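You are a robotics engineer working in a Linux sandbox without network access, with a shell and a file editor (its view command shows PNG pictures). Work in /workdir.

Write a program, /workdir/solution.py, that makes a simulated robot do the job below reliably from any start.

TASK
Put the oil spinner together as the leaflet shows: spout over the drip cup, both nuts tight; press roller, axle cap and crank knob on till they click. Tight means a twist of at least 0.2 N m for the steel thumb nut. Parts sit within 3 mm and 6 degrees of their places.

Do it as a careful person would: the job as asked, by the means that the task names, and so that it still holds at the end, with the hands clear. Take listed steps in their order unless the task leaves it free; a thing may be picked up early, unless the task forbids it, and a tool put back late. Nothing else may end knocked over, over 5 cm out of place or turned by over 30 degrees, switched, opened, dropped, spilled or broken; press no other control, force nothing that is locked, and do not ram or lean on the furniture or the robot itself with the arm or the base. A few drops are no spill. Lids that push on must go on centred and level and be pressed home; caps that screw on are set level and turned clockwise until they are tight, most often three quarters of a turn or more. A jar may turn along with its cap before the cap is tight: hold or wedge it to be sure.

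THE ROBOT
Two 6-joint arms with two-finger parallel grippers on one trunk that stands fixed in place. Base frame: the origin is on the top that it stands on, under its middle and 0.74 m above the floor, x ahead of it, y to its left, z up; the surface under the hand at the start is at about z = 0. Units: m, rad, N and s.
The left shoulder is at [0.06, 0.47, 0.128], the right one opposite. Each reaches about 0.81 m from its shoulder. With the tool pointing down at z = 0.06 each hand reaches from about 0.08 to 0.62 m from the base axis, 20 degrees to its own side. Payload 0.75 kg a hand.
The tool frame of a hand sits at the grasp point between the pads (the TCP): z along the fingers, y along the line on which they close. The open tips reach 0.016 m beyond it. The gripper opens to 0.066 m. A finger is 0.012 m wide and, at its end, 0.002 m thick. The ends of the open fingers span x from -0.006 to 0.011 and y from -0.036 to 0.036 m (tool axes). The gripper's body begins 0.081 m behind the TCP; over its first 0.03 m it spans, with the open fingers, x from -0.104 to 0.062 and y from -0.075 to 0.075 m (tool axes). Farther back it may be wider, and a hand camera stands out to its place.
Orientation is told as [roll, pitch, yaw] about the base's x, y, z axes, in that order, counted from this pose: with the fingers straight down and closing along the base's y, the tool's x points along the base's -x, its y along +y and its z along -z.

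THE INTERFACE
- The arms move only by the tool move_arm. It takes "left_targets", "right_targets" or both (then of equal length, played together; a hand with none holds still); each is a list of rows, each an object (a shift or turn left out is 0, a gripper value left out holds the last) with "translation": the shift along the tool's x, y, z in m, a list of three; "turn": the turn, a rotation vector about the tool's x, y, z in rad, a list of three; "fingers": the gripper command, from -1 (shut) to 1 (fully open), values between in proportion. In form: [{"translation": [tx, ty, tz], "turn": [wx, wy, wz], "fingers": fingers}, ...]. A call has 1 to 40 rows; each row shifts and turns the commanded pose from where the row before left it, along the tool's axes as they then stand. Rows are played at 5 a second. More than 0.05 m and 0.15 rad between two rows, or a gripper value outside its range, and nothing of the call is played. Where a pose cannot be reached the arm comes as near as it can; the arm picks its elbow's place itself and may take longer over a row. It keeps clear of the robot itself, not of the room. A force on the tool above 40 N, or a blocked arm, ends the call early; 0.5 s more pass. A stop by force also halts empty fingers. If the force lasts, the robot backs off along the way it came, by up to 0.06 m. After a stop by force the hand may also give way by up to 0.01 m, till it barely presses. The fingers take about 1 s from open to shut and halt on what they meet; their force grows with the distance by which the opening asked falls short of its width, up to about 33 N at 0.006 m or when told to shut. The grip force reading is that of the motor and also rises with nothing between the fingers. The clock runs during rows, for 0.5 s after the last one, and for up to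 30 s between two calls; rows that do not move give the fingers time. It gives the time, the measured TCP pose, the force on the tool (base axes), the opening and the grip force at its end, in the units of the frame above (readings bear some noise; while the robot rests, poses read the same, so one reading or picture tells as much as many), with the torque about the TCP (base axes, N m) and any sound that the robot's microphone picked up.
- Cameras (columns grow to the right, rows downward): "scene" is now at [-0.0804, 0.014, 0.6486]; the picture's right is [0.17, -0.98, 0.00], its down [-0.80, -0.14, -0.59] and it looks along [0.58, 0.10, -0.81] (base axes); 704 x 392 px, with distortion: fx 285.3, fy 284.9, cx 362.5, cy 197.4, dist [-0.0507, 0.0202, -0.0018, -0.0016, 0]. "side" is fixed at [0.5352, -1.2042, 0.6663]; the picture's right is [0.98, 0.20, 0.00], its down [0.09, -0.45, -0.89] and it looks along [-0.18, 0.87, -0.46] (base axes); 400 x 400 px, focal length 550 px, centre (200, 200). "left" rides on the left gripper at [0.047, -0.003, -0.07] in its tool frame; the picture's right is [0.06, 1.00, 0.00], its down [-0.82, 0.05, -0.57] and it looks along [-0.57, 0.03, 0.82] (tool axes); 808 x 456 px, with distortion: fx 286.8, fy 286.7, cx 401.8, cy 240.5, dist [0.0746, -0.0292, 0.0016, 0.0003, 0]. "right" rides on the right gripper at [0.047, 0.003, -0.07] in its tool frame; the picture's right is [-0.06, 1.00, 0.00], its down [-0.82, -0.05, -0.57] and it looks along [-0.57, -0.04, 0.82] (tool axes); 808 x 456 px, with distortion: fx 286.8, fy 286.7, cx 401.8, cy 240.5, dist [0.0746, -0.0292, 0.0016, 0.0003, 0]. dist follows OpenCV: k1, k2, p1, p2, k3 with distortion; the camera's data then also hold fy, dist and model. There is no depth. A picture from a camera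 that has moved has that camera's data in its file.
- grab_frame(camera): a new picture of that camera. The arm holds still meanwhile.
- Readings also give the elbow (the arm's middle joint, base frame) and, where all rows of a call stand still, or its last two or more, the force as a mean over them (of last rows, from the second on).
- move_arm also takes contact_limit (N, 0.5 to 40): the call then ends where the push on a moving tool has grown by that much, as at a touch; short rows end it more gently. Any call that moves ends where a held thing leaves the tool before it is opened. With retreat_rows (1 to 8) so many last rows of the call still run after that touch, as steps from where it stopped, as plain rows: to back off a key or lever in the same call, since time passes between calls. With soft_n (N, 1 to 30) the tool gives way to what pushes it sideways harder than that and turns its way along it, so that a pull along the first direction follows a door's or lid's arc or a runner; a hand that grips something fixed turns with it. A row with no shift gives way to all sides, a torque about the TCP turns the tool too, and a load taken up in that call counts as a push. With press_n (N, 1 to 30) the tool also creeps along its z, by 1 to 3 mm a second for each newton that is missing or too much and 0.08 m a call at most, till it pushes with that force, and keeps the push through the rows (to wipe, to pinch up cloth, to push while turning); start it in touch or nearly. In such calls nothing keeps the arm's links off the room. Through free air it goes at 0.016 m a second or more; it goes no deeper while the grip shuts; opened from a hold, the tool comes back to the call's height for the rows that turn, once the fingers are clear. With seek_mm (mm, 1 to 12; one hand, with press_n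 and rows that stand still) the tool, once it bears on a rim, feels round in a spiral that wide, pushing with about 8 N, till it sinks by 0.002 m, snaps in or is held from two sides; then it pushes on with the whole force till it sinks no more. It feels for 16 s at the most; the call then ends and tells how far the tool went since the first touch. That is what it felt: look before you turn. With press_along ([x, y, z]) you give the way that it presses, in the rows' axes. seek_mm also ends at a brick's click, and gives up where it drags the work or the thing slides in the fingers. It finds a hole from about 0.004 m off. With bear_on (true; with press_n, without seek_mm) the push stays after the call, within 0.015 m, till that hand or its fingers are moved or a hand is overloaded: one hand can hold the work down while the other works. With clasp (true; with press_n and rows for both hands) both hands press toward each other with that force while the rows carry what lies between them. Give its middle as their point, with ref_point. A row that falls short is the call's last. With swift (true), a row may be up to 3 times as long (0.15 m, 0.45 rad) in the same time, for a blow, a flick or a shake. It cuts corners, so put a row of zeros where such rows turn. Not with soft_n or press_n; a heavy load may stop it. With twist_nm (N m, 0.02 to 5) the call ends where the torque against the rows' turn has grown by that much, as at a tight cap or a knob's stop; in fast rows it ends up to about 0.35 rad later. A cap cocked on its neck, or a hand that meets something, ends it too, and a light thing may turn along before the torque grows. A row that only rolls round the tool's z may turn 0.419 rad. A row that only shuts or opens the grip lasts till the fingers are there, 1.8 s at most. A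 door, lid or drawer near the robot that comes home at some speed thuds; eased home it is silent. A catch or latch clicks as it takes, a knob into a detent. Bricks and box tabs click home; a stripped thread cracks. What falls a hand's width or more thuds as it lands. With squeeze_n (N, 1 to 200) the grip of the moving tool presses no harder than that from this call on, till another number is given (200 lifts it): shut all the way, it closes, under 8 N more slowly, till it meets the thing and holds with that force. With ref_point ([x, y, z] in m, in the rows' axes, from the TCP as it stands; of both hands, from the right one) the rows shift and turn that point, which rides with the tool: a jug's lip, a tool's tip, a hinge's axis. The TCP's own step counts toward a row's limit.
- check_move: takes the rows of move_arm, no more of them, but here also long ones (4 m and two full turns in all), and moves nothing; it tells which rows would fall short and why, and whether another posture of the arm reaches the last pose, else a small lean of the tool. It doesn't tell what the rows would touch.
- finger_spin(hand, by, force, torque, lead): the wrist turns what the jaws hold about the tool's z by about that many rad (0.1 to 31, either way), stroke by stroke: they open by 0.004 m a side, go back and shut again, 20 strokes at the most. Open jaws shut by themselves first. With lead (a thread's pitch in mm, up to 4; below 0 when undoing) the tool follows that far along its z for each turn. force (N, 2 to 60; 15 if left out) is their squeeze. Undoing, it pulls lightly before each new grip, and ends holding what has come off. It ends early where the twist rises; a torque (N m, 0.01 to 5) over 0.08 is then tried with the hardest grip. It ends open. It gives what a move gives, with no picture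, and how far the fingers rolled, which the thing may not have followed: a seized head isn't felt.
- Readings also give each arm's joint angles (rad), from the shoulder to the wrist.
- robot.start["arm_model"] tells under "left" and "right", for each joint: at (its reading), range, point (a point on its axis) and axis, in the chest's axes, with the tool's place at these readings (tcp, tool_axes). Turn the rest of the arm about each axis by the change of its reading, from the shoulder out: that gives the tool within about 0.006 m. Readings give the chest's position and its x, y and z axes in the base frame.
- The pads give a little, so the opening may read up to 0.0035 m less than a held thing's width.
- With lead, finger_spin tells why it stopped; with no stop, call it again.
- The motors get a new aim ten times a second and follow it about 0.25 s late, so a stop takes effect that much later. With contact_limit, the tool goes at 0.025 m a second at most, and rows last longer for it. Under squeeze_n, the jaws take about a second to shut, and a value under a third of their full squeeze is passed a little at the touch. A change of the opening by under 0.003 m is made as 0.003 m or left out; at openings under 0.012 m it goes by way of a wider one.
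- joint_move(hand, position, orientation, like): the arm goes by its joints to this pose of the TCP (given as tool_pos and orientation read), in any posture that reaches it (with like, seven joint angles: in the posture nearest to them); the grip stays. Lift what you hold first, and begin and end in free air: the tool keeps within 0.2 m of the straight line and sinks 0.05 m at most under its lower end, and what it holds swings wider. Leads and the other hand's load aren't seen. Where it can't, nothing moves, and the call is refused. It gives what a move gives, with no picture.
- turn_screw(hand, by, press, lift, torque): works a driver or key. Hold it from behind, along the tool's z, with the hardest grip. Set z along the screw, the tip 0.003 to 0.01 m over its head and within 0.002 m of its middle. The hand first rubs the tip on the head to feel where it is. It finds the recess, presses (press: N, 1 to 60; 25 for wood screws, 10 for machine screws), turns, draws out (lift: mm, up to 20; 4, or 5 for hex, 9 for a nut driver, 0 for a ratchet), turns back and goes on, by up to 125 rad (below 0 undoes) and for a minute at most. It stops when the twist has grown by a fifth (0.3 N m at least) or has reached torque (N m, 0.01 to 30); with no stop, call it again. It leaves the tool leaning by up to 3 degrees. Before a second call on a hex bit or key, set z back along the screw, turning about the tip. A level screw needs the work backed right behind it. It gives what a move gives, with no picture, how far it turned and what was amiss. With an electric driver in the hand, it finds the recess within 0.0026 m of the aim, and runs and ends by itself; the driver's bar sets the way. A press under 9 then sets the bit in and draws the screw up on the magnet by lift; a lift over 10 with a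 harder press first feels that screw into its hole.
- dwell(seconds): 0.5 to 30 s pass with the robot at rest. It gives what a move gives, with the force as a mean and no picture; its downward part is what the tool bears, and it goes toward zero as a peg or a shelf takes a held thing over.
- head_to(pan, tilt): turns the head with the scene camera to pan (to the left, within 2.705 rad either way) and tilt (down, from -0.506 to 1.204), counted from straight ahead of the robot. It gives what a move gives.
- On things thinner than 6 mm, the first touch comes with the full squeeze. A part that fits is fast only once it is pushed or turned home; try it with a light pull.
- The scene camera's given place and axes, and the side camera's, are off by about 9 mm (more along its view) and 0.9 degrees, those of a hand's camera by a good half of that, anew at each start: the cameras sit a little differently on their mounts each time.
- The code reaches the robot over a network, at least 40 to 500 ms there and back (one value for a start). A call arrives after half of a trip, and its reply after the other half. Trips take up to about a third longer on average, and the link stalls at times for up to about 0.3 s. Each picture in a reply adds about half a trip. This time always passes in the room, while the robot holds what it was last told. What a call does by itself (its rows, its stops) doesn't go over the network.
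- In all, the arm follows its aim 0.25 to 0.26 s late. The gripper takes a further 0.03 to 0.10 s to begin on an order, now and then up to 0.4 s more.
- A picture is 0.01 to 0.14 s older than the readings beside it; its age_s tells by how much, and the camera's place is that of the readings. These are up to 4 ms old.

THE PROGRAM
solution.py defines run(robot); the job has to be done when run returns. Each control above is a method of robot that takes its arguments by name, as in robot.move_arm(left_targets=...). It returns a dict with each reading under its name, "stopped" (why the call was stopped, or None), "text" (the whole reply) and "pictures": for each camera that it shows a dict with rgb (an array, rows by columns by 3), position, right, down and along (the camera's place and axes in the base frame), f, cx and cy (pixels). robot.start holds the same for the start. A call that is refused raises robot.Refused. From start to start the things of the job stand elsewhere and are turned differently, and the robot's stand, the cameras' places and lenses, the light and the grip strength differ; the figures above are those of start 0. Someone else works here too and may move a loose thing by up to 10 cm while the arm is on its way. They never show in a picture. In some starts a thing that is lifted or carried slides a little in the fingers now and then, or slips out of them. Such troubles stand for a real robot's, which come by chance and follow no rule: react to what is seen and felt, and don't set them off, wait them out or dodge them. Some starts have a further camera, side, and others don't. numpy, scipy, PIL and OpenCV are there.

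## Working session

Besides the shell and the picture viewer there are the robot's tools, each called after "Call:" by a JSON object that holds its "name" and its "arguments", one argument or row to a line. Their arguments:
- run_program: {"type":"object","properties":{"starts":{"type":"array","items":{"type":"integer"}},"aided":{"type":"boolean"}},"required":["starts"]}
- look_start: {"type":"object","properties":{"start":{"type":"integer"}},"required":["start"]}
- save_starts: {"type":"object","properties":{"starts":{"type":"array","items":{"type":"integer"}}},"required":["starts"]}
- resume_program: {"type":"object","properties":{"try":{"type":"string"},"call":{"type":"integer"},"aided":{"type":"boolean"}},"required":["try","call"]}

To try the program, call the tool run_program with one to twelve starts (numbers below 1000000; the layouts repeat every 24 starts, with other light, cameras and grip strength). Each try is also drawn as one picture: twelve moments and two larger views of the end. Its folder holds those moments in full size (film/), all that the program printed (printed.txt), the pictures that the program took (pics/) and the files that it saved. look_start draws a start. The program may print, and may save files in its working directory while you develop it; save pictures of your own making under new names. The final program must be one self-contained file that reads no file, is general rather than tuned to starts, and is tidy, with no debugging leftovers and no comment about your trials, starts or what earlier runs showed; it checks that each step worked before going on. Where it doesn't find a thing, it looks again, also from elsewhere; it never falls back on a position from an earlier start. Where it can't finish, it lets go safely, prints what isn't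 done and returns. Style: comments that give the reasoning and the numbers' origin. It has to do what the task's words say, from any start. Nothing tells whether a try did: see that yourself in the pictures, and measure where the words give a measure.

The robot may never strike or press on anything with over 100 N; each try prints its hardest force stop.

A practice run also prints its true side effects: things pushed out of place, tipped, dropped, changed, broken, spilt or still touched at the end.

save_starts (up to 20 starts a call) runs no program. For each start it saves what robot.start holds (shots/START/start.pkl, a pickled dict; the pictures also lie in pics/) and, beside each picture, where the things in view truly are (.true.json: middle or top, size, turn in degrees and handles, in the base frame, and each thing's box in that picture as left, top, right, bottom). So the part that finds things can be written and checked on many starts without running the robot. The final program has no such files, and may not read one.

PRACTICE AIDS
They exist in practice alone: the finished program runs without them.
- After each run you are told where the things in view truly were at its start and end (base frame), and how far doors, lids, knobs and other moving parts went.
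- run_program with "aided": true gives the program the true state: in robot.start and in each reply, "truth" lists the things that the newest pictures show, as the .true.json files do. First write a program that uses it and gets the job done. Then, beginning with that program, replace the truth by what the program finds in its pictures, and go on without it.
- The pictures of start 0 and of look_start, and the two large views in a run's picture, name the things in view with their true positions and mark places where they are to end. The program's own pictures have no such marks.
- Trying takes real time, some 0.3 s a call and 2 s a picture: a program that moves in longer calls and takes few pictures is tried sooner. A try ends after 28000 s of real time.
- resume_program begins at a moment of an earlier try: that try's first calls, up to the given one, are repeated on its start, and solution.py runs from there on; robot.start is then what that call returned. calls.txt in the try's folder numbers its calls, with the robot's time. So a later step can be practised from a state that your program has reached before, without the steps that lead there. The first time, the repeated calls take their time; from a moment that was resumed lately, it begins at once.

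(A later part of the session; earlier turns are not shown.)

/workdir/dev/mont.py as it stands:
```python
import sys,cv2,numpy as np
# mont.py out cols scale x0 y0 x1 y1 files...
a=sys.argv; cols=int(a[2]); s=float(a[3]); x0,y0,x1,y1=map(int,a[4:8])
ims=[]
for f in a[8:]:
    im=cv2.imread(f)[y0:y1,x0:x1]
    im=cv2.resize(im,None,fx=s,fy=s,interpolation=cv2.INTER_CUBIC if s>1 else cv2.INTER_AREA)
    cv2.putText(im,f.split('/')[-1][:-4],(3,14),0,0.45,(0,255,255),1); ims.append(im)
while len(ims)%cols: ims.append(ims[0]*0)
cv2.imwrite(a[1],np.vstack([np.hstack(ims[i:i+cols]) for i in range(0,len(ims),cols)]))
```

Call:
{"name": "resume_program", "arguments": {
  "try": "019_start0",
  "call": 431,
  "aided": true
}}

```text
start 0: the program ran to its end; ended at 1024 s after 95 calls; force stops 1, the hardest at 40 N; side effects: spin wheel is still touched; picture: runs/020_start0/film.png
truly, at the start (base frame, m): spinner base middle [0.325, 0.033, 0.084], turned -88.0 degrees; drip cup middle [0.214, -0.328, 0.014], turned -37.0 degrees; bearing bush middle [0.085, -0.231, 0.005], turned 82.0 degrees; spinner drum middle [0.56, 0.294, 0.04], turned 95.0 degrees; spinner basket middle [0.282, 0.298, 0.048], turned -85.0 degrees; spinner lid middle [0.269, 0.484, 0.011], turned 159.0 degrees; spacer sleeve middle [0.13, -0.085, 0.02], turned -131.0 degrees; spacer sleeve middle [0.336, -0.258, 0.02], turned 61.0 degrees; bridge bar middle [0.279, -0.173, 0.021], turned -169.0 degrees; hand wheel middle [0.496, -0.377, 0.013], turned 146.0 degrees; steel thumb nut middle [0.109, -0.173, 0.007], turned -112.0 degrees; steel thumb nut middle [0.472, -0.028, 0.007], turned -40.0 degrees; drive roller middle [0.445, -0.221, 0.009], turned -32.0 degrees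; axle cap middle [0.507, -0.239, 0.007], turned 174.0 degrees; crank knob middle [0.407, 0.225, 0.009], turned 86.0 degrees; oil spinner leaflet middle [0.634, -0.01, 0.133], turned -90.0 degrees
truly, at the end (base frame, m): spinner base middle [0.324, 0.034, 0.084], turned -88.0 degrees; drip cup middle [0.256, 0.031, 0.028], turned -88.0 degrees; spinner drum middle [0.352, 0.035, 0.09], turned -87.0 degrees; spinner basket middle [0.366, 0.035, 0.124], turned -94.0 degrees; spinner lid middle [0.365, 0.036, 0.135], turned 108.0 degrees; spacer sleeve middle [0.36, 0.148, 0.128], turned -87.0 degrees; spacer sleeve middle [0.37, -0.076, 0.128], turned 47.0 degrees; bridge bar middle [0.365, 0.036, 0.168], turned -87.0 degrees; hand wheel middle [0.367, -0.015, 0.17], turned -89.0 degrees; steel thumb nut middle [0.37, -0.076, 0.165], turned -152.0 degrees; steel thumb nut middle [0.361, 0.147, 0.165], turned -93.0 degrees; drive roller middle [0.366, 0.035, 0.168], turned 24.0 degrees; axle cap middle [0.368, -0.015, 0.187], turned -140.0 degrees; crank knob middle [0.368, -0.044, 0.187], turned 100.0 degrees; oil spinner leaflet middle [0.634, -0.01, 0.133], turned -90.0 degrees
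```

```bash
cd /workdir; cat runs/020_start0/log.txt | grep -v '^ *\[v' | cut -c1-300 | sed 's/ loose .*//' | head -150
```

```text
==== step 10 call 432 time 868.50
move hand wheel right True 22.00
loose hand wheel 0.97 252 [-0.05  0.08  1.34 -1.26 -2.75 -0.31]
at grasp [-0.19 -0.06  0.09 -0.53  2.15 -0.19]
gripped hand wheel 19.00 32.50
grip hand wheel 0.80 308 [ 0.08 -0.31 -0.03 -0.2  -0.1  -0.84]
      T [ 53.43  -0.84 218.  ] tilt 1 yaw -2.00 [0.205, 0.231] B [0.324, 0.034] -88.00
grip hand wheel 0.76 309 [ 0.09 -0.19 -0.13 -0.13 -0.08 -0.75]
base 0.62 267 [-0.16 -0.28  0.6  -0.36 -2.02  0.46]
   off [ 0.35 -0.04 -0.73  2.34 -1.17 46.16]
      T [ 52.5    1.19 207.  ] tilt 1 yaw -1.00 [0.194, 0.22] B [0.324, 0.034] -88.00
grip hand wheel 0.77 307 [ 0.09 -0.19 -0.12 -0.13 -0.09 -0.74]
base 0.70 283 [ 0.02  0.06 -0.01  0.02 -0.11  0.16]
   off [ 0.03 -0.27 -0.21  0.92  0.41 34.53]
settled 0.32 3.30
down 22.50 [ 0.13  0.11 -0.09 -0.98  0.47 22.11] [13.0, 17.3, 4.6]
      T [ 51.47   0.23 194.  ] tilt 0 yaw -1.00 [0.182, 0.207] B [0.324, 0.034] -88.00
grip hand wheel 0.81 308 [ 0.1  -0.17 -0.13 -0.13 -0.08 -0.75]
base 0.64 318 [ 0.01 -0.13  0.01  0.41  0.38 -0.04]
   off [ 0.19  0.32 -0.13 -0.3  -0.4  21.84]
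down 0.00 [ 0.25  0.22 -0.22 -0.81  0.51 -0.97] [14.9, 19.5, 5.2]
      T [ 51.47   0.23 171.  ] tilt 0 yaw -1.00 [0.159, 0.184] B [0.324, 0.034] -88.00
grip hand wheel 0.73 307 [ 0.07 -0.1  -0.1  -0.15 -0.09 -0.77]
base 0.66 397 [ 0.09  0.13 -0.   -0.15 -0.03 -0.03]
   off [ 0.11  0.16 -0.2  -0.53 -0.15 -0.83]
      T [ 51.47   0.23 170.  ] tilt 0 yaw -1.00 [0.158, 0.183] B [0.324, 0.034] -88.00
base 0.65 520 [ 0.02  0.44 -0.05 -1.81  0.27 -1.7 ]
==== step 11 call 453 time 904.30
move drive roller right True 30.00
loose drive roller 0.85 109 [ 0.03 -0.01  0.   -0.48  0.78  0.77]
at grasp [ 0.03  0.02  0.1  -0.25  1.51 -0.38]
gripped drive roller 20.60 32.50
grip drive roller 0.76 98 [ 0.   -0.   -0.   -0.08  0.04 -0.18]
      T [ -0.57   0.04 198.  ] tilt 1 yaw 121.00 [0.189, 0.207] B [0.324, 0.034] -88.00
grip drive roller 0.76 98 [-0.01 -0.03  0.02  0.    0.05 -0.46]
base 0.74 258 [ 0.17  0.16  0.51 -0.64 -1.36 -0.13]
   off [ 0.23  0.19 -0.41  0.7   1.   30.87]
      T [ -0.6   -0.95 184.  ] tilt 1 yaw 121.00 [0.175, 0.193] B [0.324, 0.034] -88.00
grip drive roller 0.83 98 [-0.01 -0.06  0.03  0.02  0.05 -0.43]
base 0.79 272 [ 0.13  0.18 -0.02 -0.81  0.29 -0.22]
   off [ 0.16  0.34  0.15 -0.51  1.31 16.87]
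settled 0.35 2.64
down 5.00 [-0.08  0.21  0.15 -0.46  0.24  4.71] [16.1, 19.7, 5.5]
      T [  0.4   -0.99 172.  ] tilt 0 yaw 121.00 [0.163, 0.181] B [0.324, 0.034] -88.00
grip drive roller 0.65 101 [-0.01 -0.04  0.03  0.07  0.07 -0.47]
base 0.70 282 [ 0.03  0.07  0.   -0.29  0.1  -0.44]
   off [-0.06  0.16  0.16 -1.34  0.1   5.  ]
pressed 10 [ 0.67 -1.73  0.11  0.76  1.04  2.32] [11.9, 15.6, 11.9] ['stopped', 'text', 'time_s', 'chest position', 'chest axes', 'head pan, tilt', 'truth', 'pictures']
      T [ -1.6   -0.92 169.  ] tilt 2 yaw 121.00 [0.16, 0.179] B [0.324, 0.034] -88.00
grip drive roller 0.53 98 [-0.01 -0.03  0.03 -0.08  0.11 -0.28]
base 0.70 297 [-0.19 -0.    0.08 -0.31 -0.38 -0.18]
   off [ 0.65 -2.   -0.01 -0.27  1.27  2.35]
   >> 470 move_arm heard: snap
pressed 20 [ 1.85 -4.22 -0.27  2.88  2.35  0.86] [8.8, 8.6, 21.6] ['stopped', 'text', 'time_s', 'chest position', 'chest axes', 'head pan, tilt', 'heard', 'truth', 'pictures']
      T [ -2.57   0.11 168.  ] tilt 1 yaw 120.00 [0.159, 0.177] B [0.324, 0.034] -88.00
grip drive roller 0.38 100 [-0.01  0.02  0.03  0.15  0.5  -0.34]
base 0.64 302 [-0.06 -0.    0.01  0.31 -0.35 -0.12]
   off [ 1.86 -4.3  -0.3   1.99  2.51  0.46]
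pressed 30 [ 3.16 -5.43 -0.83  4.1   5.64 -6.29] [6.8, 3.1, 33.5] ['stopped', 'text', 'time_s', 'chest position', 'chest axes', 'head pan, tilt', 'truth', 'pictures']
      T [ -2.6   -0.88 168.  ] tilt 2 yaw 112.00 [0.159, 0.177] B [0.324, 0.034] -88.00
grip drive roller 0.05 98 [ 0.    0.   -0.    0.11 -0.08 -0.06]
base 0.61 326 [-0.06 -0.04  0.13 -0.76  0.03 -0.05]
   off [ 3.22 -5.56 -0.96  2.82  4.99 -6.55]
      T [  0.47   1.01 168.  ] tilt 0 yaw 112.00 [0.159, 0.177] B [0.324, 0.034] -88.00
base 0.56 397 [-0.06 -0.02 -0.05 -0.08 -0.1   0.03]
==== step 12 call 477 time 940.10
move axle cap right True 22.00
loose axle cap 0.60 83 [ 0.   -0.01  0.    0.01 -1.32  0.78]
at grasp [ 0.04 -0.14  0.01 -0.7  -0.56 -0.16]
gripped axle cap 16.70 32.60
grip axle cap 0.75 67 [ 0.   -0.01 -0.    0.33 -0.1  -0.62]
      T [ 50.51   1.26 213.  ] tilt 0 yaw -60.00 [0.207, 0.22] B [0.324, 0.034] -88.00
grip axle cap 0.49 69 [ 0.    0.02 -0.    0.29 -0.06 -0.05]
base 0.66 281 [-0.05  0.18  0.27 -2.5  -1.42 -1.  ]
   off [ 0.29 -0.04 -0.45  0.32  0.18 27.1 ]
      T [ 50.47   0.26 199.  ] tilt 0 yaw -60.00 [0.192, 0.206] B [0.324, 0.034] -88.00
grip axle cap 0.49 69 [ 0.    0.01 -0.    0.33 -0.05 -0.21]
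base 0.73 249 [ 0.07  0.05  0.06  0.13  0.32 -0.18]
   off [ 0.05  0.05 -0.13  0.89 -0.47 12.98]
settled 0.48 5.19
down 0.00 [-0.25  0.08 -0.25 -0.86 -0.01  2.21] [4.1, 8.9, 15.2]
      T [ 50.51   1.26 188.  ] tilt 0 yaw -60.00 [0.182, 0.195] B [0.324, 0.034] -88.00
grip axle cap 0.51 68 [-0.    0.01  0.01  0.33  0.01 -0.28]
base 0.74 228 [-0.03 -0.01  0.1  -0.26 -0.53 -0.06]
   off [-0.31  0.21 -0.33 -0.02 -0.24  2.03]
   >> 490 move_arm heard: snap
pressed 10 [-0.43  0.46 -0.37 -0.34  0.59  1.32] [3.4, 5.0, 18.4] ['stopped', 'text', 'time_s', 'chest position', 'chest axes', 'head pan, tilt', 'heard', 'truth', 'pictures']
      T [ 50.51   1.26 187.  ] tilt 0 yaw -60.00 [0.181, 0.194] B [0.324, 0.034] -88.00
grip axle cap 0.51 68 [-0.    0.01  0.01  0.33 -0.01 -0.18]
base 0.74 238 [-0.03 -0.    0.06  0.12  0.07  0.1 ]
   off [-0.48  0.5  -0.43  0.38  0.06  1.04]
pressed 20 [-1.23  1.87 -0.6  -1.96 -0.58 -1.64] [3.8, 6.3, 24.1] ['stopped', 'text', 'time_s', 'chest position', 'chest axes', 'head pan, tilt', 'truth', 'pictures']
      T [ 50.51   1.26 187.  ] tilt 0 yaw -54.00 [0.181, 0.194] B [0.324, 0.034] -88.00
grip axle cap 0.35 65 [-0.   -0.02  0.01 -0.34 -0.09 -0.11]
base 0.71 231 [ 0.01  0.02 -0.06 -0.31  0.08 -0.24]
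   off [-1.24  1.97 -0.55 -1.29 -0.85 -1.88]
pressed 30 [-2.09  3.85 -0.63 -2.98 -1.01 -3.23] [2.3, 1.9, 37.7] ['stopped', 'text', 'time_s', 'chest position', 'chest axes', 'head pan, tilt', 'truth', 'pictures']
      T [ 50.51   1.26 187.  ] tilt 0 yaw -52.00 [0.181, 0.194] B [0.324, 0.034] -88.00
grip axle cap 0.44 62 [ 0.    0.01 -0.   -1.13 -0.08 -0.17]
base 0.69 220 [-0.01 -0.05 -0.03 -0.01  0.07  0.11]
   off [-2.13  3.94 -0.57 -3.54 -1.95 -3.14]
   >> 496 move_arm stops so far: 1, the hardest at 40 N | stopped in row 1 (right hand): the force on the tool passed its limit at 40 N (the readings are from after the stop); the commanded pose is now the measured one
   >> 497 move_arm stops so far: 1, the hardest at 40 N
   >> 498 joint_move stops so far: 1, the hardest at 40 N
      T [ 50.51   1.26 187.  ] tilt 0 yaw -52.00 [0.181, 0.194] B [0.324, 0.034] -88.00
base 0.61 303 [0.04 0.07 0.02 0.49 0.18 0.11]
==== step 13 call 499 time 974.90
move crank knob left True -35.00
   >> 500 move_arm stops so far: 1, the hardest at 40 N
   >> 501 move_arm stops so far: 1, the hardest at 40 N
loose crank knob 0.63 101 [-0.39  0.    0.    0.12 -0.13  1.1 ]
   >> 503 move_arm stops so far: 1, the hardest at 40 N
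at grasp [ 0.28 -0.05 -0.1   2.02 -0.29 -1.58]
   >> 504 move_arm stops so far: 1, the hardest at 40 N
   >> 505 move_arm stops so far: 1, the hardest at 40 N
   >> 506 move_arm stops so far: 1, the hardest at 40 N
gripped crank knob 16.40 32.80
grip crank knob 0.51 106 [ 0.02  0.01 -0.16  0.54 -0.3  -0.26]
   >> 508 move_arm stops so far: 1, the hardest at 40 N
   >> 509 move_arm stops so far: 1, the hardest at 40 N
   >> 510 move_arm stops so far: 1, the hardest at 40 N
      T [ 83.49   0.11 220.  ] tilt 1 yaw 181.00 [0.202, 0.239] B [0.324, 0.034] -88.00
grip crank knob 0.50 108 [ 0.01  0.03 -0.09  0.46 -0.38 -0.16]
base 0.51 171 [ 0.06 -0.23  0.61 -1.08 -0.52  0.05]
   off [ 0.14  0.4  -0.97  4.09 -1.6  31.86]
   >> 512 move_arm stops so far: 1, the hardest at 40 N
      T [ 80.56   2.21 205.  ] tilt 2 yaw 182.00 [0.186, 0.223] B [0.324, 0.034] -88.00
grip crank knob 0.45 110 [ 0.02  0.01 -0.16 -1.01 -0.32 -0.06]
base 0.56 209 [-0.07 -0.25  0.27  1.54 -0.64 -0.79]
   off [-0.1   0.5  -0.34  0.76  0.84 17.55]
   >> 514 move_arm stops so far: 1, the hardest at 40 N
settled 0.34 3.96
   >> 515 move_arm stops so far: 1, the hardest at 40 N
down 5.20 [-0.06  0.27 -0.38 -0.13 -0.06  5.52] [1.8, -1.2, 6.0]
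      T [ 80.49   0.22 193.  ] tilt 2 yaw 182.00 [0.175, 0.211] B [0.324, 0.034] -88.00
grip crank knob 0.34 110 [ 0.01  0.01 -0.1  -1.01 -0.23 -0.07]
base 0.54 210 [ 0.19  0.21 -0.48 -0.81  1.05  0.35]
   off [-0.26  0.2   0.09  0.96 -0.81  6.13]
   >> 517 move_arm stops so far: 1, the hardest at 40 N
pressed 10 [-0.3  -1.42  0.8   2.06  0.64  0.45] [3.5, 0.1, 14.0] ['stopped', 'text', 'time_s', 'chest position', 'chest axes', 'head pan, tilt', 'stops so far', 'truth', 'pictures']
      T [ 81.49   0.18 188.  ] tilt 3 yaw 183.00 [0.17, 0.207] B [0.324, 0.034] -88.00
grip crank knob 0.28 107 [ 0.02  0.01 -0.13 -0.83 -0.9  -0.38]
base 0.55 219 [-0.29  0.27 -0.46 -0.78 -0.43  0.39]
   off [-0.03 -1.59  1.22  2.97 -0.46  1.1 ]
   >> 519 move_arm heard: snap | stops so far: 1, the hardest at 40 N
pressed 20 [ 0.53 -3.25  1.78  3.91  1.23 -2.41] [4.8, 0.9, 20.2] ['stopped', 'text', 'time_s', 'chest position', 'chest axes', 'head pan, tilt', 'heard', 'stops so far', 'truth', 'pictures']
      T [ 81.52   1.18 187.  ] tilt 3 yaw 184.00 [0.169, 0.206] B [0.324, 0.034] -88.00
grip crank knob 0.43 105 [ 0.02 -0.02 -0.15 -2.29 -0.88 -0.04]
base 0.58 204 [ 0.13  0.06  0.7  -0.11 -0.01 -0.04]
   off [ 0.37 -3.21  0.9   5.62 -1.21 -0.3 ]
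```

```bash
cd /workdir
ls runs/020_start0/v*.jpg | tr '\n' ' '; python dev/mont.py /tmp/m.png 4 1 420 60 820 420 runs/013_start0/v007[03]_*.jpg runs/017_start0/v*_00[01].jpg $(ls runs/018_start0/v*.jpg | sed -n '9,10p') $(ls runs/020_start0/v*.jpg | sed -n '1,2p;8,9p;17,18p')
```

```text
runs/020_start0/v0434_000.jpg runs/020_start0/v0438_001.jpg runs/020_start0/v0441_002.jpg runs/020_start0/v0443_003.jpg runs/020_start0/v0447_004.jpg runs/020_start0/v0449_005.jpg runs/020_start0/v0453_006.jpg runs/020_start0/v0455_007.jpg runs/020_start0/v0459_008.jpg runs/020_start0/v0462_009.jpg runs/020_start0/v0464_010.jpg runs/020_start0/v0467_011.jpg runs/020_start0/v0469_012.jpg runs/020_start0/v0471_013.jpg runs/020_start0/v0473_014.jpg runs/020_start0/v0477_015.jpg runs/020_start0/v0479_016.jpg runs/020_start0/v0482_017.jpg runs/020_start0/v0485_018.jpg runs/020_start0/v0487_019.jpg runs/020_start0/v0489_020.jpg runs/020_start0/v0491_021.jpg runs/020_start0/v0493_022.jpg runs/020_start0/v0495_023.jpg runs/020_start0/v0499_024.jpg runs/020_start0/v0502_025.jpg runs/020_start0/v0507_026.jpg runs/020_start0/v0511_027.jpg runs/020_start0/v0513_028.jpg runs/020_start0/v0516_029.jpg runs/020_start0/v0518_030.jpg runs/020_start0/v0520_031.jpg runs/020_start0/v0522_032.jpg runs/020_start0/v0526_033.jpg 
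```

View /tmp/m.png

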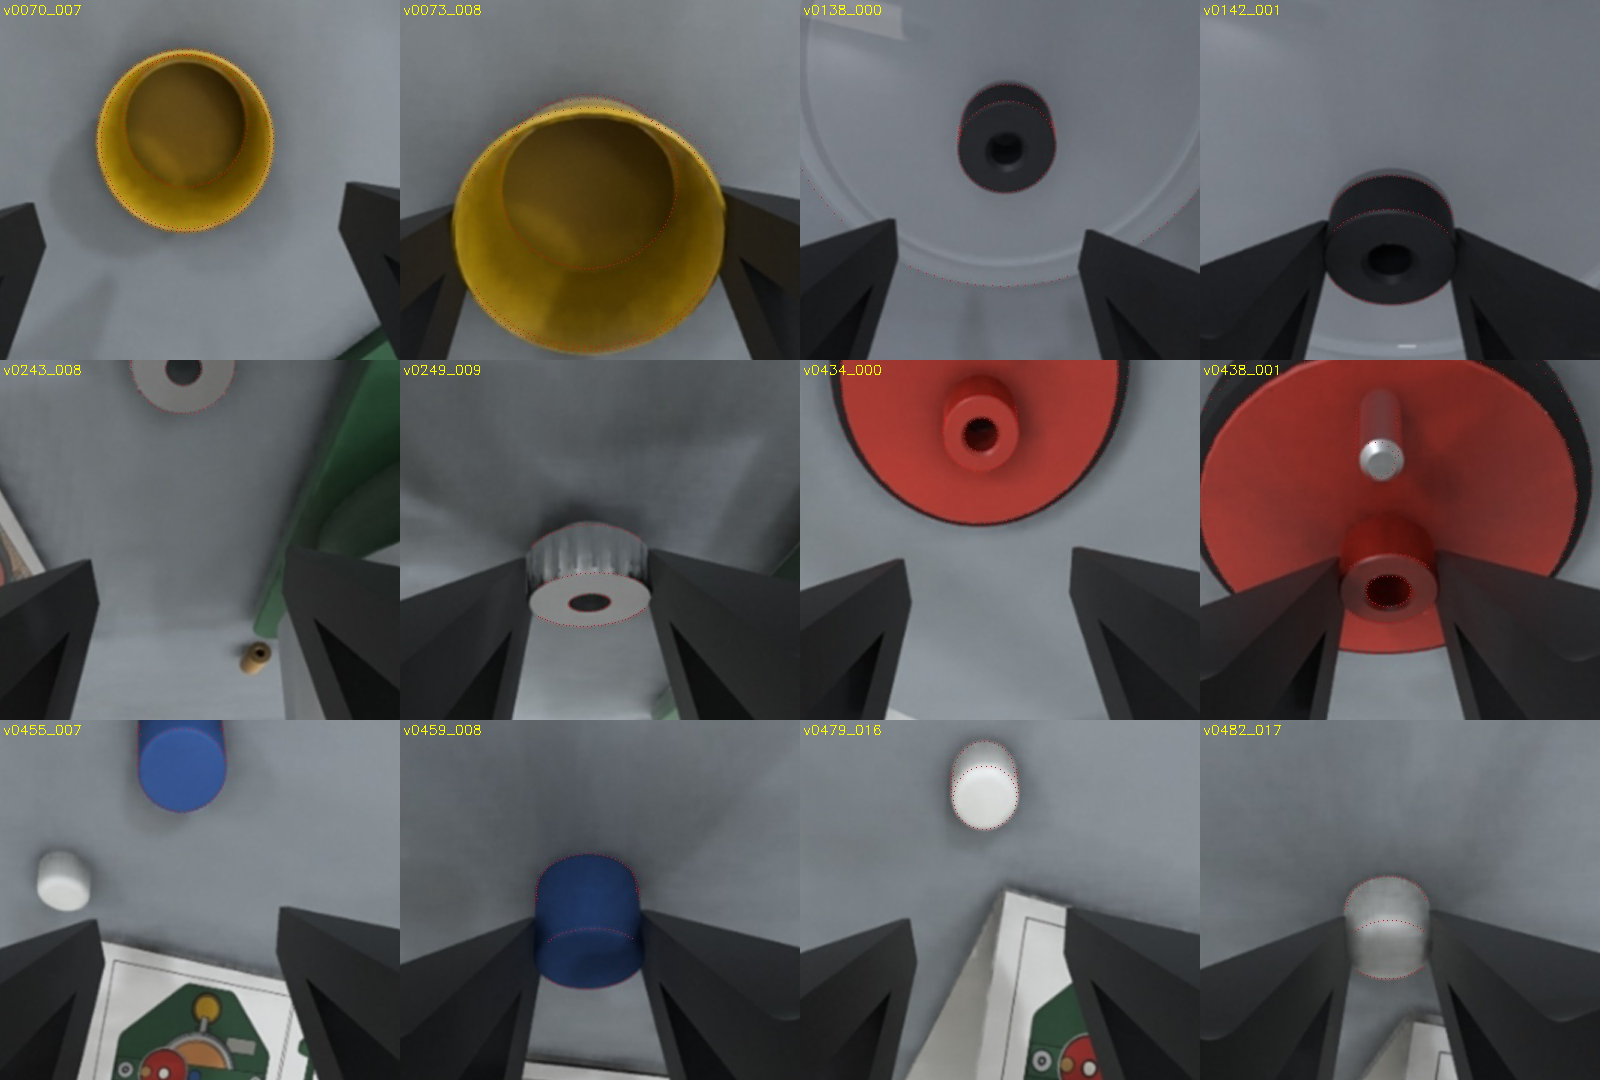

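```bash
cd /workdir; ls; wc -l src/*.py dev/*.py; cat build.py; cat src/a_head.py src/b_shapes.py
```

```text
build.py
dev
pics
runs
shots
solution.py
src
start0
   110 src/a_head.py
   222 src/b_shapes.py
   147 src/c_vision.py
   231 src/e_arm.py
   292 src/f_plan.py
   158 src/g_bench.py
   201 src/h_job.py
    28 dev/armfit.py
    12 dev/armfit2.py
    29 dev/armfit3.py
    39 dev/ba0.py
    26 dev/ba1.py
    34 dev/ba2.py
    25 dev/base0.py
    43 dev/base1.py
    22 dev/crops.py
    16 dev/fing.py
    46 dev/fing2.py
    20 dev/fitbase.py
    19 dev/fitbase2.py
    11 dev/hyst.py
    22 dev/kin.py
    10 dev/mont.py
    37 dev/parts0.py
    41 dev/plantest.py
    11 dev/plotsteps.py
    21 dev/pv.py
    73 dev/shape.py
    13 dev/sweeps.py
    59 dev/track.py
     7 dev/up.py
    88 dev/vis.py
    79 dev/z_job.py
    18 dev/z_note.py
    26 dev/z_nut.py
    35 dev/z_sweep.py
    28 dev/z_touch.py
  2299 total
import glob,sys
# build.py [devfile ...]: concatenates src/[a-y]_*.py (+ dev files) into solution.py
parts=[open(f).read() for f in sorted(glob.glob('/workdir/src/[a-y]_*.py'))]+[open(f).read() for f in sys.argv[1:]]
open('/workdir/solution.py','w').write(''.join(parts).rstrip('\n')+'\n')
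"""Puts the oil spinner together.

The leaflet's order: bush and cup, drum, basket, lid, two sleeves, bar, two nuts, wheel and roller, cap and knob.

The holes leave about half a millimetre of play, while the arms' readings are off by millimetres and degrees.
So each arm first measures its own errors by looking at the spinner's base from several sides. After that every
part is measured by the hand's camera on the table, in the fingers and in its place, by fitting its outline
to the picture. A part that one grip cannot take all the way is set down and taken again, by either hand.

Frames are 4 x 4 matrices, in metres; shapes are given in millimetres.
"""
from dataclasses import dataclass, field
from functools import cached_property

import cv2
import numpy as np
from scipy.optimize import least_squares
from scipy.spatial import ConvexHull, cKDTree
from scipy.spatial.transform import Rotation

MM = 1e-3
DEG = np.pi / 180
EYE = np.eye(4)
X, Y, Z = 0, 1, 2


class Mishap(Exception):
    """A step went wrong in a way that looking again and starting it anew may mend."""


# ---------------------------------------------------------------- frames

def frame(turn=np.eye(3), place=(0, 0, 0)):
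    result = np.eye(4)
    result[:3, :3], result[:3, 3] = turn, place
    return result


def shift(x=0.0, y=0.0, z=0.0):
    """A shift, or an array of them."""
    place = np.stack(np.broadcast_arrays(x, y, z), -1)
    result = np.tile(EYE, place.shape[:-1] + (1, 1))
    result[..., :3, 3] = place
    return result


def spin(axis, angle):
    """A turn about a coordinate axis, or an array of them."""
    result = np.tile(EYE, np.shape(angle) + (1, 1))
    i, j = (axis + 1) % 3, (axis + 2) % 3
    result[..., i, i] = result[..., j, j] = np.cos(angle)
    result[..., j, i], result[..., i, j] = np.sin(angle), -np.sin(angle)
    return result


def nudge(step):
    """The frame of a rotation vector followed by a shift (six numbers)."""
    return frame(Rotation.from_rotvec(step[:3]).as_matrix(), step[3:])


def step_of(pose):
    """The inverse of nudge, also for an array of frames."""
    return np.concatenate([Rotation.from_matrix(pose[..., :3, :3]).as_rotvec(), pose[..., :3, 3]], -1)


def inv(pose):
    result = np.zeros_like(pose)
    result[..., :3, :3] = np.swapaxes(pose[..., :3, :3], -1, -2)
    result[..., :3, 3:] = -result[..., :3, :3] @ pose[..., :3, 3:]
    result[..., 3, 3] = 1
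    return result


def apply(pose, points):
    """Points (n x 3, or a single one) carried by a frame or by each of an array of frames."""
    points = np.asarray(points, float)
    moved = np.atleast_2d(points) @ np.swapaxes(pose[..., :3, :3], -1, -2) + pose[..., None, :3, 3]
    return moved[..., 0, :] if points.ndim == 1 else moved


def about(point, motion):
    """The motion, given in the room's axes, with its turn centred on the point."""
    return shift(*point) @ motion @ shift(*-np.asarray(point))


def length(vectors):
    return np.linalg.norm(vectors, axis=-1)


def unit(vectors):
    return vectors / (length(vectors)[..., None] + 1e-12)


def span(low, high, step):
    """Evenly spaced values with both ends, at most one step apart."""
    return np.linspace(low, high, max(int(np.ceil((high - low) / step - 1e-9)), 1) + 1)


def grid(*axes):
    return [values.ravel() for values in np.meshgrid(*axes, indexing="ij")]


def yaw_of(pose):
    return np.arctan2(pose[1, 0], pose[0, 0])


def lean_of(pose):
    return np.arccos(np.clip(pose[2, 2], -1, 1))


# ---------------------------------------------------------------- shapes

def ring(radius, height, count):
    """Points of a level circle and its tangents."""
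    angle = np.arange(count) * 2 * np.pi / count
    cos, sin, flat = np.cos(angle), np.sin(angle), np.zeros(count)
    return np.c_[radius * cos, radius * sin, flat + height], np.c_[-sin, cos, flat]


def line(start, end, density):
    """Points of a straight edge and its tangents."""
    count = int(np.clip(length(end - start) * density, 3, 60))
    return np.linspace(start, end, count), np.tile(unit(end - start), (count, 1))


class Tube:
    """An upright cylinder, perhaps bored or tapered.

    edges names those that show well in pictures: t and b for the outer rims at top and bottom, i and j for
    the bore's, s for the two sides. A rounded rim shows further in, by the bevel.
    """

    def __init__(self, radius, bottom, top, edges="tsb", bore=0.0, foot=None, bevel=0.0, at=(0, 0, 0), turn=EYE):
        self.radius, self.bottom, self.top = radius * MM, bottom * MM, top * MM
        self.bore, self.bevel, self.foot = bore * MM, bevel * MM, (foot or radius) * MM
        self.edges, self.pose = edges, shift(*np.array(at) * MM) @ turn

    def outline(self, eye, density):
        rims = {"t": (self.radius - self.bevel, self.top - self.bevel), "i": (self.bore, self.top),
                "b": (self.foot - self.bevel, self.bottom + self.bevel), "j": (self.bore, self.bottom)}
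        found = [ring(radius, height, int(np.clip(2 * np.pi * radius * density, 12, 120)))
                 for key, (radius, height) in rims.items() if key in self.edges]
        level = self.foot + (self.radius - self.foot) * (eye[Z] - self.bottom) / (self.top - self.bottom)
        if "s" in self.edges and abs(level) < length(eye[:2]):
            for side in (-1, 1):
                angle = np.arctan2(eye[Y], eye[X]) + side * np.arccos(level / length(eye[:2]))
                out = np.array([np.cos(angle), np.sin(angle), 0])
                low, high = self.foot * out + [0, 0, self.bottom], self.radius * out + [0, 0, self.top]
                found.append(line(0.92 * low + 0.08 * high, 0.08 * low + 0.92 * high, density))
        return found

    def hides(self, eye, points):
        slack = 0.25 * MM + 1.2 * self.bevel    # keeps a shape from hiding its own edges
        ray = points - eye
        rise = np.where(abs(ray[:, Z]) < 1e-9, 1e-9, ray[:, Z])
        ends = np.sort([(self.bottom + slack - eye[Z]) / rise, (self.top - slack - eye[Z]) / rise], axis=0)
        first, last = np.maximum(ends[0], 0), np.minimum(ends[1], 1)
        nearest = np.clip(-(ray[:, :2] @ eye[:2]) / (length(ray[:, :2]) ** 2 + 1e-12), first, last)
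        at_first, at_last, closest = (length(eye[:2] + t[:, None] * ray[:, :2]) for t in (first, last, nearest))
        in_bore = np.maximum(at_first, at_last) < self.bore + slack if self.bore else False
        return (first < last) & (closest < min(self.radius, self.foot) - slack) & np.logical_not(in_bore)

    def surface(self, step):
        rings = [(np.interp(z, (self.bottom, self.top), (self.foot, self.radius)), z)
                 for z in span(self.bottom, self.top, step)]
        rings += [(radius, self.top) for radius in span(self.bore, self.radius, step)[:-1]]
        return np.vstack([ring(radius, z, max(int(2 * np.pi * radius / step), 6))[0] for radius, z in rings])


class Slab:
    """A plate with a convex plan, corners anticlockwise. Its edges are used short of the rounded corners."""

    def __init__(self, corners, bottom, top, edges="t", corner=2.0, pose=EYE):
        self.corners, self.bottom, self.top = np.array(corners) * MM, bottom * MM, top * MM
        self.edges, self.corner, self.pose = edges, corner * MM, pose
        self.ahead = unit(np.roll(self.corners, -1, 0) - self.corners)
        out = np.c_[self.ahead[:, Y], -self.ahead[:, X], np.zeros(len(corners))]
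        self.normals = np.vstack([out, (0, 0, 1), (0, 0, -1)])
        self.offsets = np.r_[(out[:, :2] * self.corners).sum(1), self.top, -self.bottom]

    def outline(self, eye, density):
        starts = self.corners + self.corner * self.ahead
        ends = np.roll(self.corners, -1, 0) - self.corner * self.ahead
        return [line(np.r_[start, z], np.r_[end, z], density) for start, end in zip(starts, ends)
                for key, z in (("t", self.top), ("b", self.bottom)) if key in self.edges]

    def hides(self, eye, points):
        rate = (points - eye) @ self.normals.T + 1e-12
        crossing = (self.offsets - 0.3 * MM - self.normals @ eye) / rate
        return np.where(rate < 0, crossing, 0).max(1).clip(0) < np.where(rate > 0, crossing, 1).min(1).clip(None, 1)

    def surface(self, step):
        plan = np.column_stack(grid(*map(span, self.corners.min(0), self.corners.max(0), (step, step))))
        plan = plan[(plan @ self.normals[:-2, :2].T <= self.offsets[:-2] + 1e-6).all(1)]
        return np.vstack([np.c_[plan, np.full(len(plan), z)] for z in (self.bottom, self.top)])


class Wire:
    """A straight edge that hides nothing."""

    pose = EYE

    def __init__(self, start, end):
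        self.start, self.end = np.array(start) * MM, np.array(end) * MM

    def outline(self, eye, density):
        return [line(self.start, self.end, density)]

    def hides(self, eye, points):
        return np.zeros(len(points), bool)


class Body:
    """A rigid set of shapes."""

    def __init__(self, *shapes):
        self.shapes = [(shape, shape.pose) for shape in shapes]

    def joined(self, others):
        """This body with others, each given with its frame."""
        result = Body()
        result.shapes = self.shapes + [(shape, pose @ own) for body, pose in others for shape, own in body.shapes]
        return result

    def outline(self, eye, density):
        """The points of the edges that the eye sees, and their tangents."""
        found = [(apply(pose, points), tangents @ pose[:3, :3].T) for shape, pose in self.shapes
                 for points, tangents in shape.outline(apply(inv(pose), eye), density)]
        points, tangents = (np.vstack(column) for column in zip(*found))
        seen = ~self.hides(eye, points)
        return points[seen], tangents[seen]

    def hides(self, eye, points):
        hidden = np.zeros(len(points), bool)
        for shape, pose in self.shapes:
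            back = inv(pose)
            hidden |= shape.hides(apply(back, eye), apply(back, points))
        return hidden

    def surface(self, step):
        return np.vstack([apply(pose, shape.surface(step)) for shape, pose in self.shapes])

    @cached_property
    def cloud(self):
        """Points on the surface, closer together than a finger is wide."""
        return self.surface(7 * MM)


def box(x0, x1, y0, y1):
    return [(x0, y0), (x1, y0), (x1, y1), (x0, y1)]


# ---------------------------------------------------------------- the parts

# All sizes were measured by fitting these shapes to close pictures of the parts. A part's frame lies under its
# axis as it stands. The base's frame lies under the centre pin, x towards the wheel's side, the cup towards -y.
POST, AXLE, CRANK, CUP_RING = 112.0, 51.4, 29.1, -108.4

BASE = Body(
    Slab([(-40, -141.8), (40, -141.8), (129.6, -50), (129.6, 59.7), (-129.6, 59.7), (-129.6, -50)], 0, 12.6, corner=12),
    Slab(box(-100.4, -43.7, -70.4, -45.7), 14, 14.1),                                   # label
    Tube(24.2, 14, 15.9, "t", at=(0, CUP_RING, 0)),
    Tube(42, 14, 47, ""), Tube(50, 47, 49.5, "t"),                                      # pedestal
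    Tube(12.5, 49.5, 63.4, "t"), Tube(4, 63.4, 101, "s"),                               # collar and centre pin
    *[shape for side in (-1, 1) for shape in (
        Tube(8.5, 14, 107.2, "ts", at=(side * POST, 0, 0)),                             # post
        Tube(3.9, 107.2, 168, "s", at=(side * POST, 0, 0)),                             # its stud
        Tube(3.1, 29, 65, "s", at=(side * 10.2, -76.8, 0)))])                           # fork for the spout

# The leaflet leans back from its foot edge (its frame, x away from the robot); its stand ends 193 mm behind.
LEAFLET = Body(Slab(box(0, 308, -210, 210), -1, 0, pose=spin(Y, -59 * DEG)))
LEAFLET_DEPTH = 193 * MM

UPRIGHT, LYING, UPTURNED = 0.0, 90 * DEG, 180 * DEG
HEADINGS = np.arange(0, 360, 15) * DEG
AT_AXIS = tuple((0, 0, heading) for heading in HEADINGS)
AT_DRUM_WALL = tuple((69 * np.cos(a), 69 * np.sin(a), a + side * 90 * DEG) for a in HEADINGS for side in (-1, 1))
ACROSS_BAR = tuple((x, 0, heading) for x in (0, 20, -20) for heading in (0, 180 * DEG))


@dataclass(eq=False)
class Part:
    name: str
    body: Body
    colour: str
    width: float                # mm between the pads
    floor: float                # mm above the part's foot that the fingertips go down to
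    grips: tuple = AT_AXIS      # where in its plan the pads may close (mm), and the hand's heading there
    is_round: bool = True       # whether its turn about its own axis is of no account
    rests: tuple = (UPRIGHT,)   # the leans at which it can lie on the table
    squeeze: float = 200.0      # N; 200 is the gripper's full force
    pad: float = 4.0            # mm along the tool's x at which it is held; the pads' middle unless it has to spin

    @cached_property
    def height(self):
        return self.body.cloud[:, Z].max()

    @cached_property
    def radius(self):
        return length(self.body.cloud[:, :2]).max()

    def resting(self, lean):
        """The part's frame as it rests with that lean, its middle over the origin."""
        pose = spin(Y, lean) @ shift(z=-self.height / 2)
        return shift(z=-apply(pose, self.body.cloud)[:, Z].min()) @ pose


TUMBLES = (UPRIGHT, LYING, UPTURNED)
SPOUT = Tube(6, 72, 96, "ts", at=(0, 0, 8), turn=spin(X, 90 * DEG))
CRANK_PIN = Tube(3, 11.2, 25, "ts", bevel=0.5, at=(CRANK, 0, 0))

BUSH = Part("bearing bush", Body(Tube(11, 0, 10, "tsbij", 4.45, bevel=0.2)), "white", 22, 2)
CUP = Part("drip cup", Body(Tube(25, 0, 28, "tib", 23.8, foot=20.85), Tube(20.8, 0, 2, "")), "yellow", 49, 14, squeeze=8)
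DRUM = Part("drum", Body(Tube(70, 0, 80, "tis", 67.9), Tube(69, 0, 2, "", 13.3), Tube(16.5, 2, 13.1, "ti", 13.3), SPOUT), "steel", 2, 58,
            grips=AT_DRUM_WALL, is_round=False)
BASKET = Part("basket", Body(Tube(58, 0, 44.6, "tisb", 54.8), Tube(57, 0, 2, ""), Tube(9, 2, 44.6, "ts"),
                             Tube(4, 44.6, 96, "ts", bevel=0.5)), "orange", 8, 72)
LID = Part("lid", Body(Tube(15, 9.5, 21.3, "tsb", 4.95, bevel=0.3), Tube(72, 6, 9, "t", 4.95), Tube(66, 0, 6, "", 64)), "black", 29.6, 11.5)
SLEEVE = Part("spacer sleeve", Body(Tube(9, 0, 40, "tsbij", 4.45, bevel=0.2)), "black", 18, 22)
BAR = Part("bridge bar", Body(Slab(box(-128, 128, -18, 18), 0, 10, "tb", 3),
                              Tube(4, 10, 41, "ts", bevel=0.5, at=(AXLE, 0, 0)),
                              *[Tube(radius, 9.9, 10, "t", at=(x, 0, 0))
                                for x, radius in ((-POST, 4.5), (0, 5.2), (POST, 4.5))]),
           "green", 36, 1.5, grips=ACROSS_BAR, is_round=False)
NUT = Part("thumb nut", Body(Tube(12.6, 4, 14, "tsbi", 4.3), Tube(8, 0, 4, "", 4.3)), "nut", 25.2, 4.5, pad=0)
WHEEL = Part("hand wheel", Body(Tube(40, 2.6, 9.4, "tb"), Tube(37.2, 0, 11.2, "t"), Tube(9.9, 11.2, 22, "tis", 4.43),
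                                CRANK_PIN), "red", 19.8, 13, is_round=False)
ROLLER = Part("drive roller", Body(Tube(11, 0, 18, bevel=0.3)), "blue", 22, 5)
CAP = Part("axle cap", Body(Tube(9, 0, 13, bevel=0.6)), "white", 18, 3)
KNOB = Part("crank knob", Body(Tube(9, 0, 36, bevel=0.6)), "tan", 18, 16, rests=(UPRIGHT, LYING))
```

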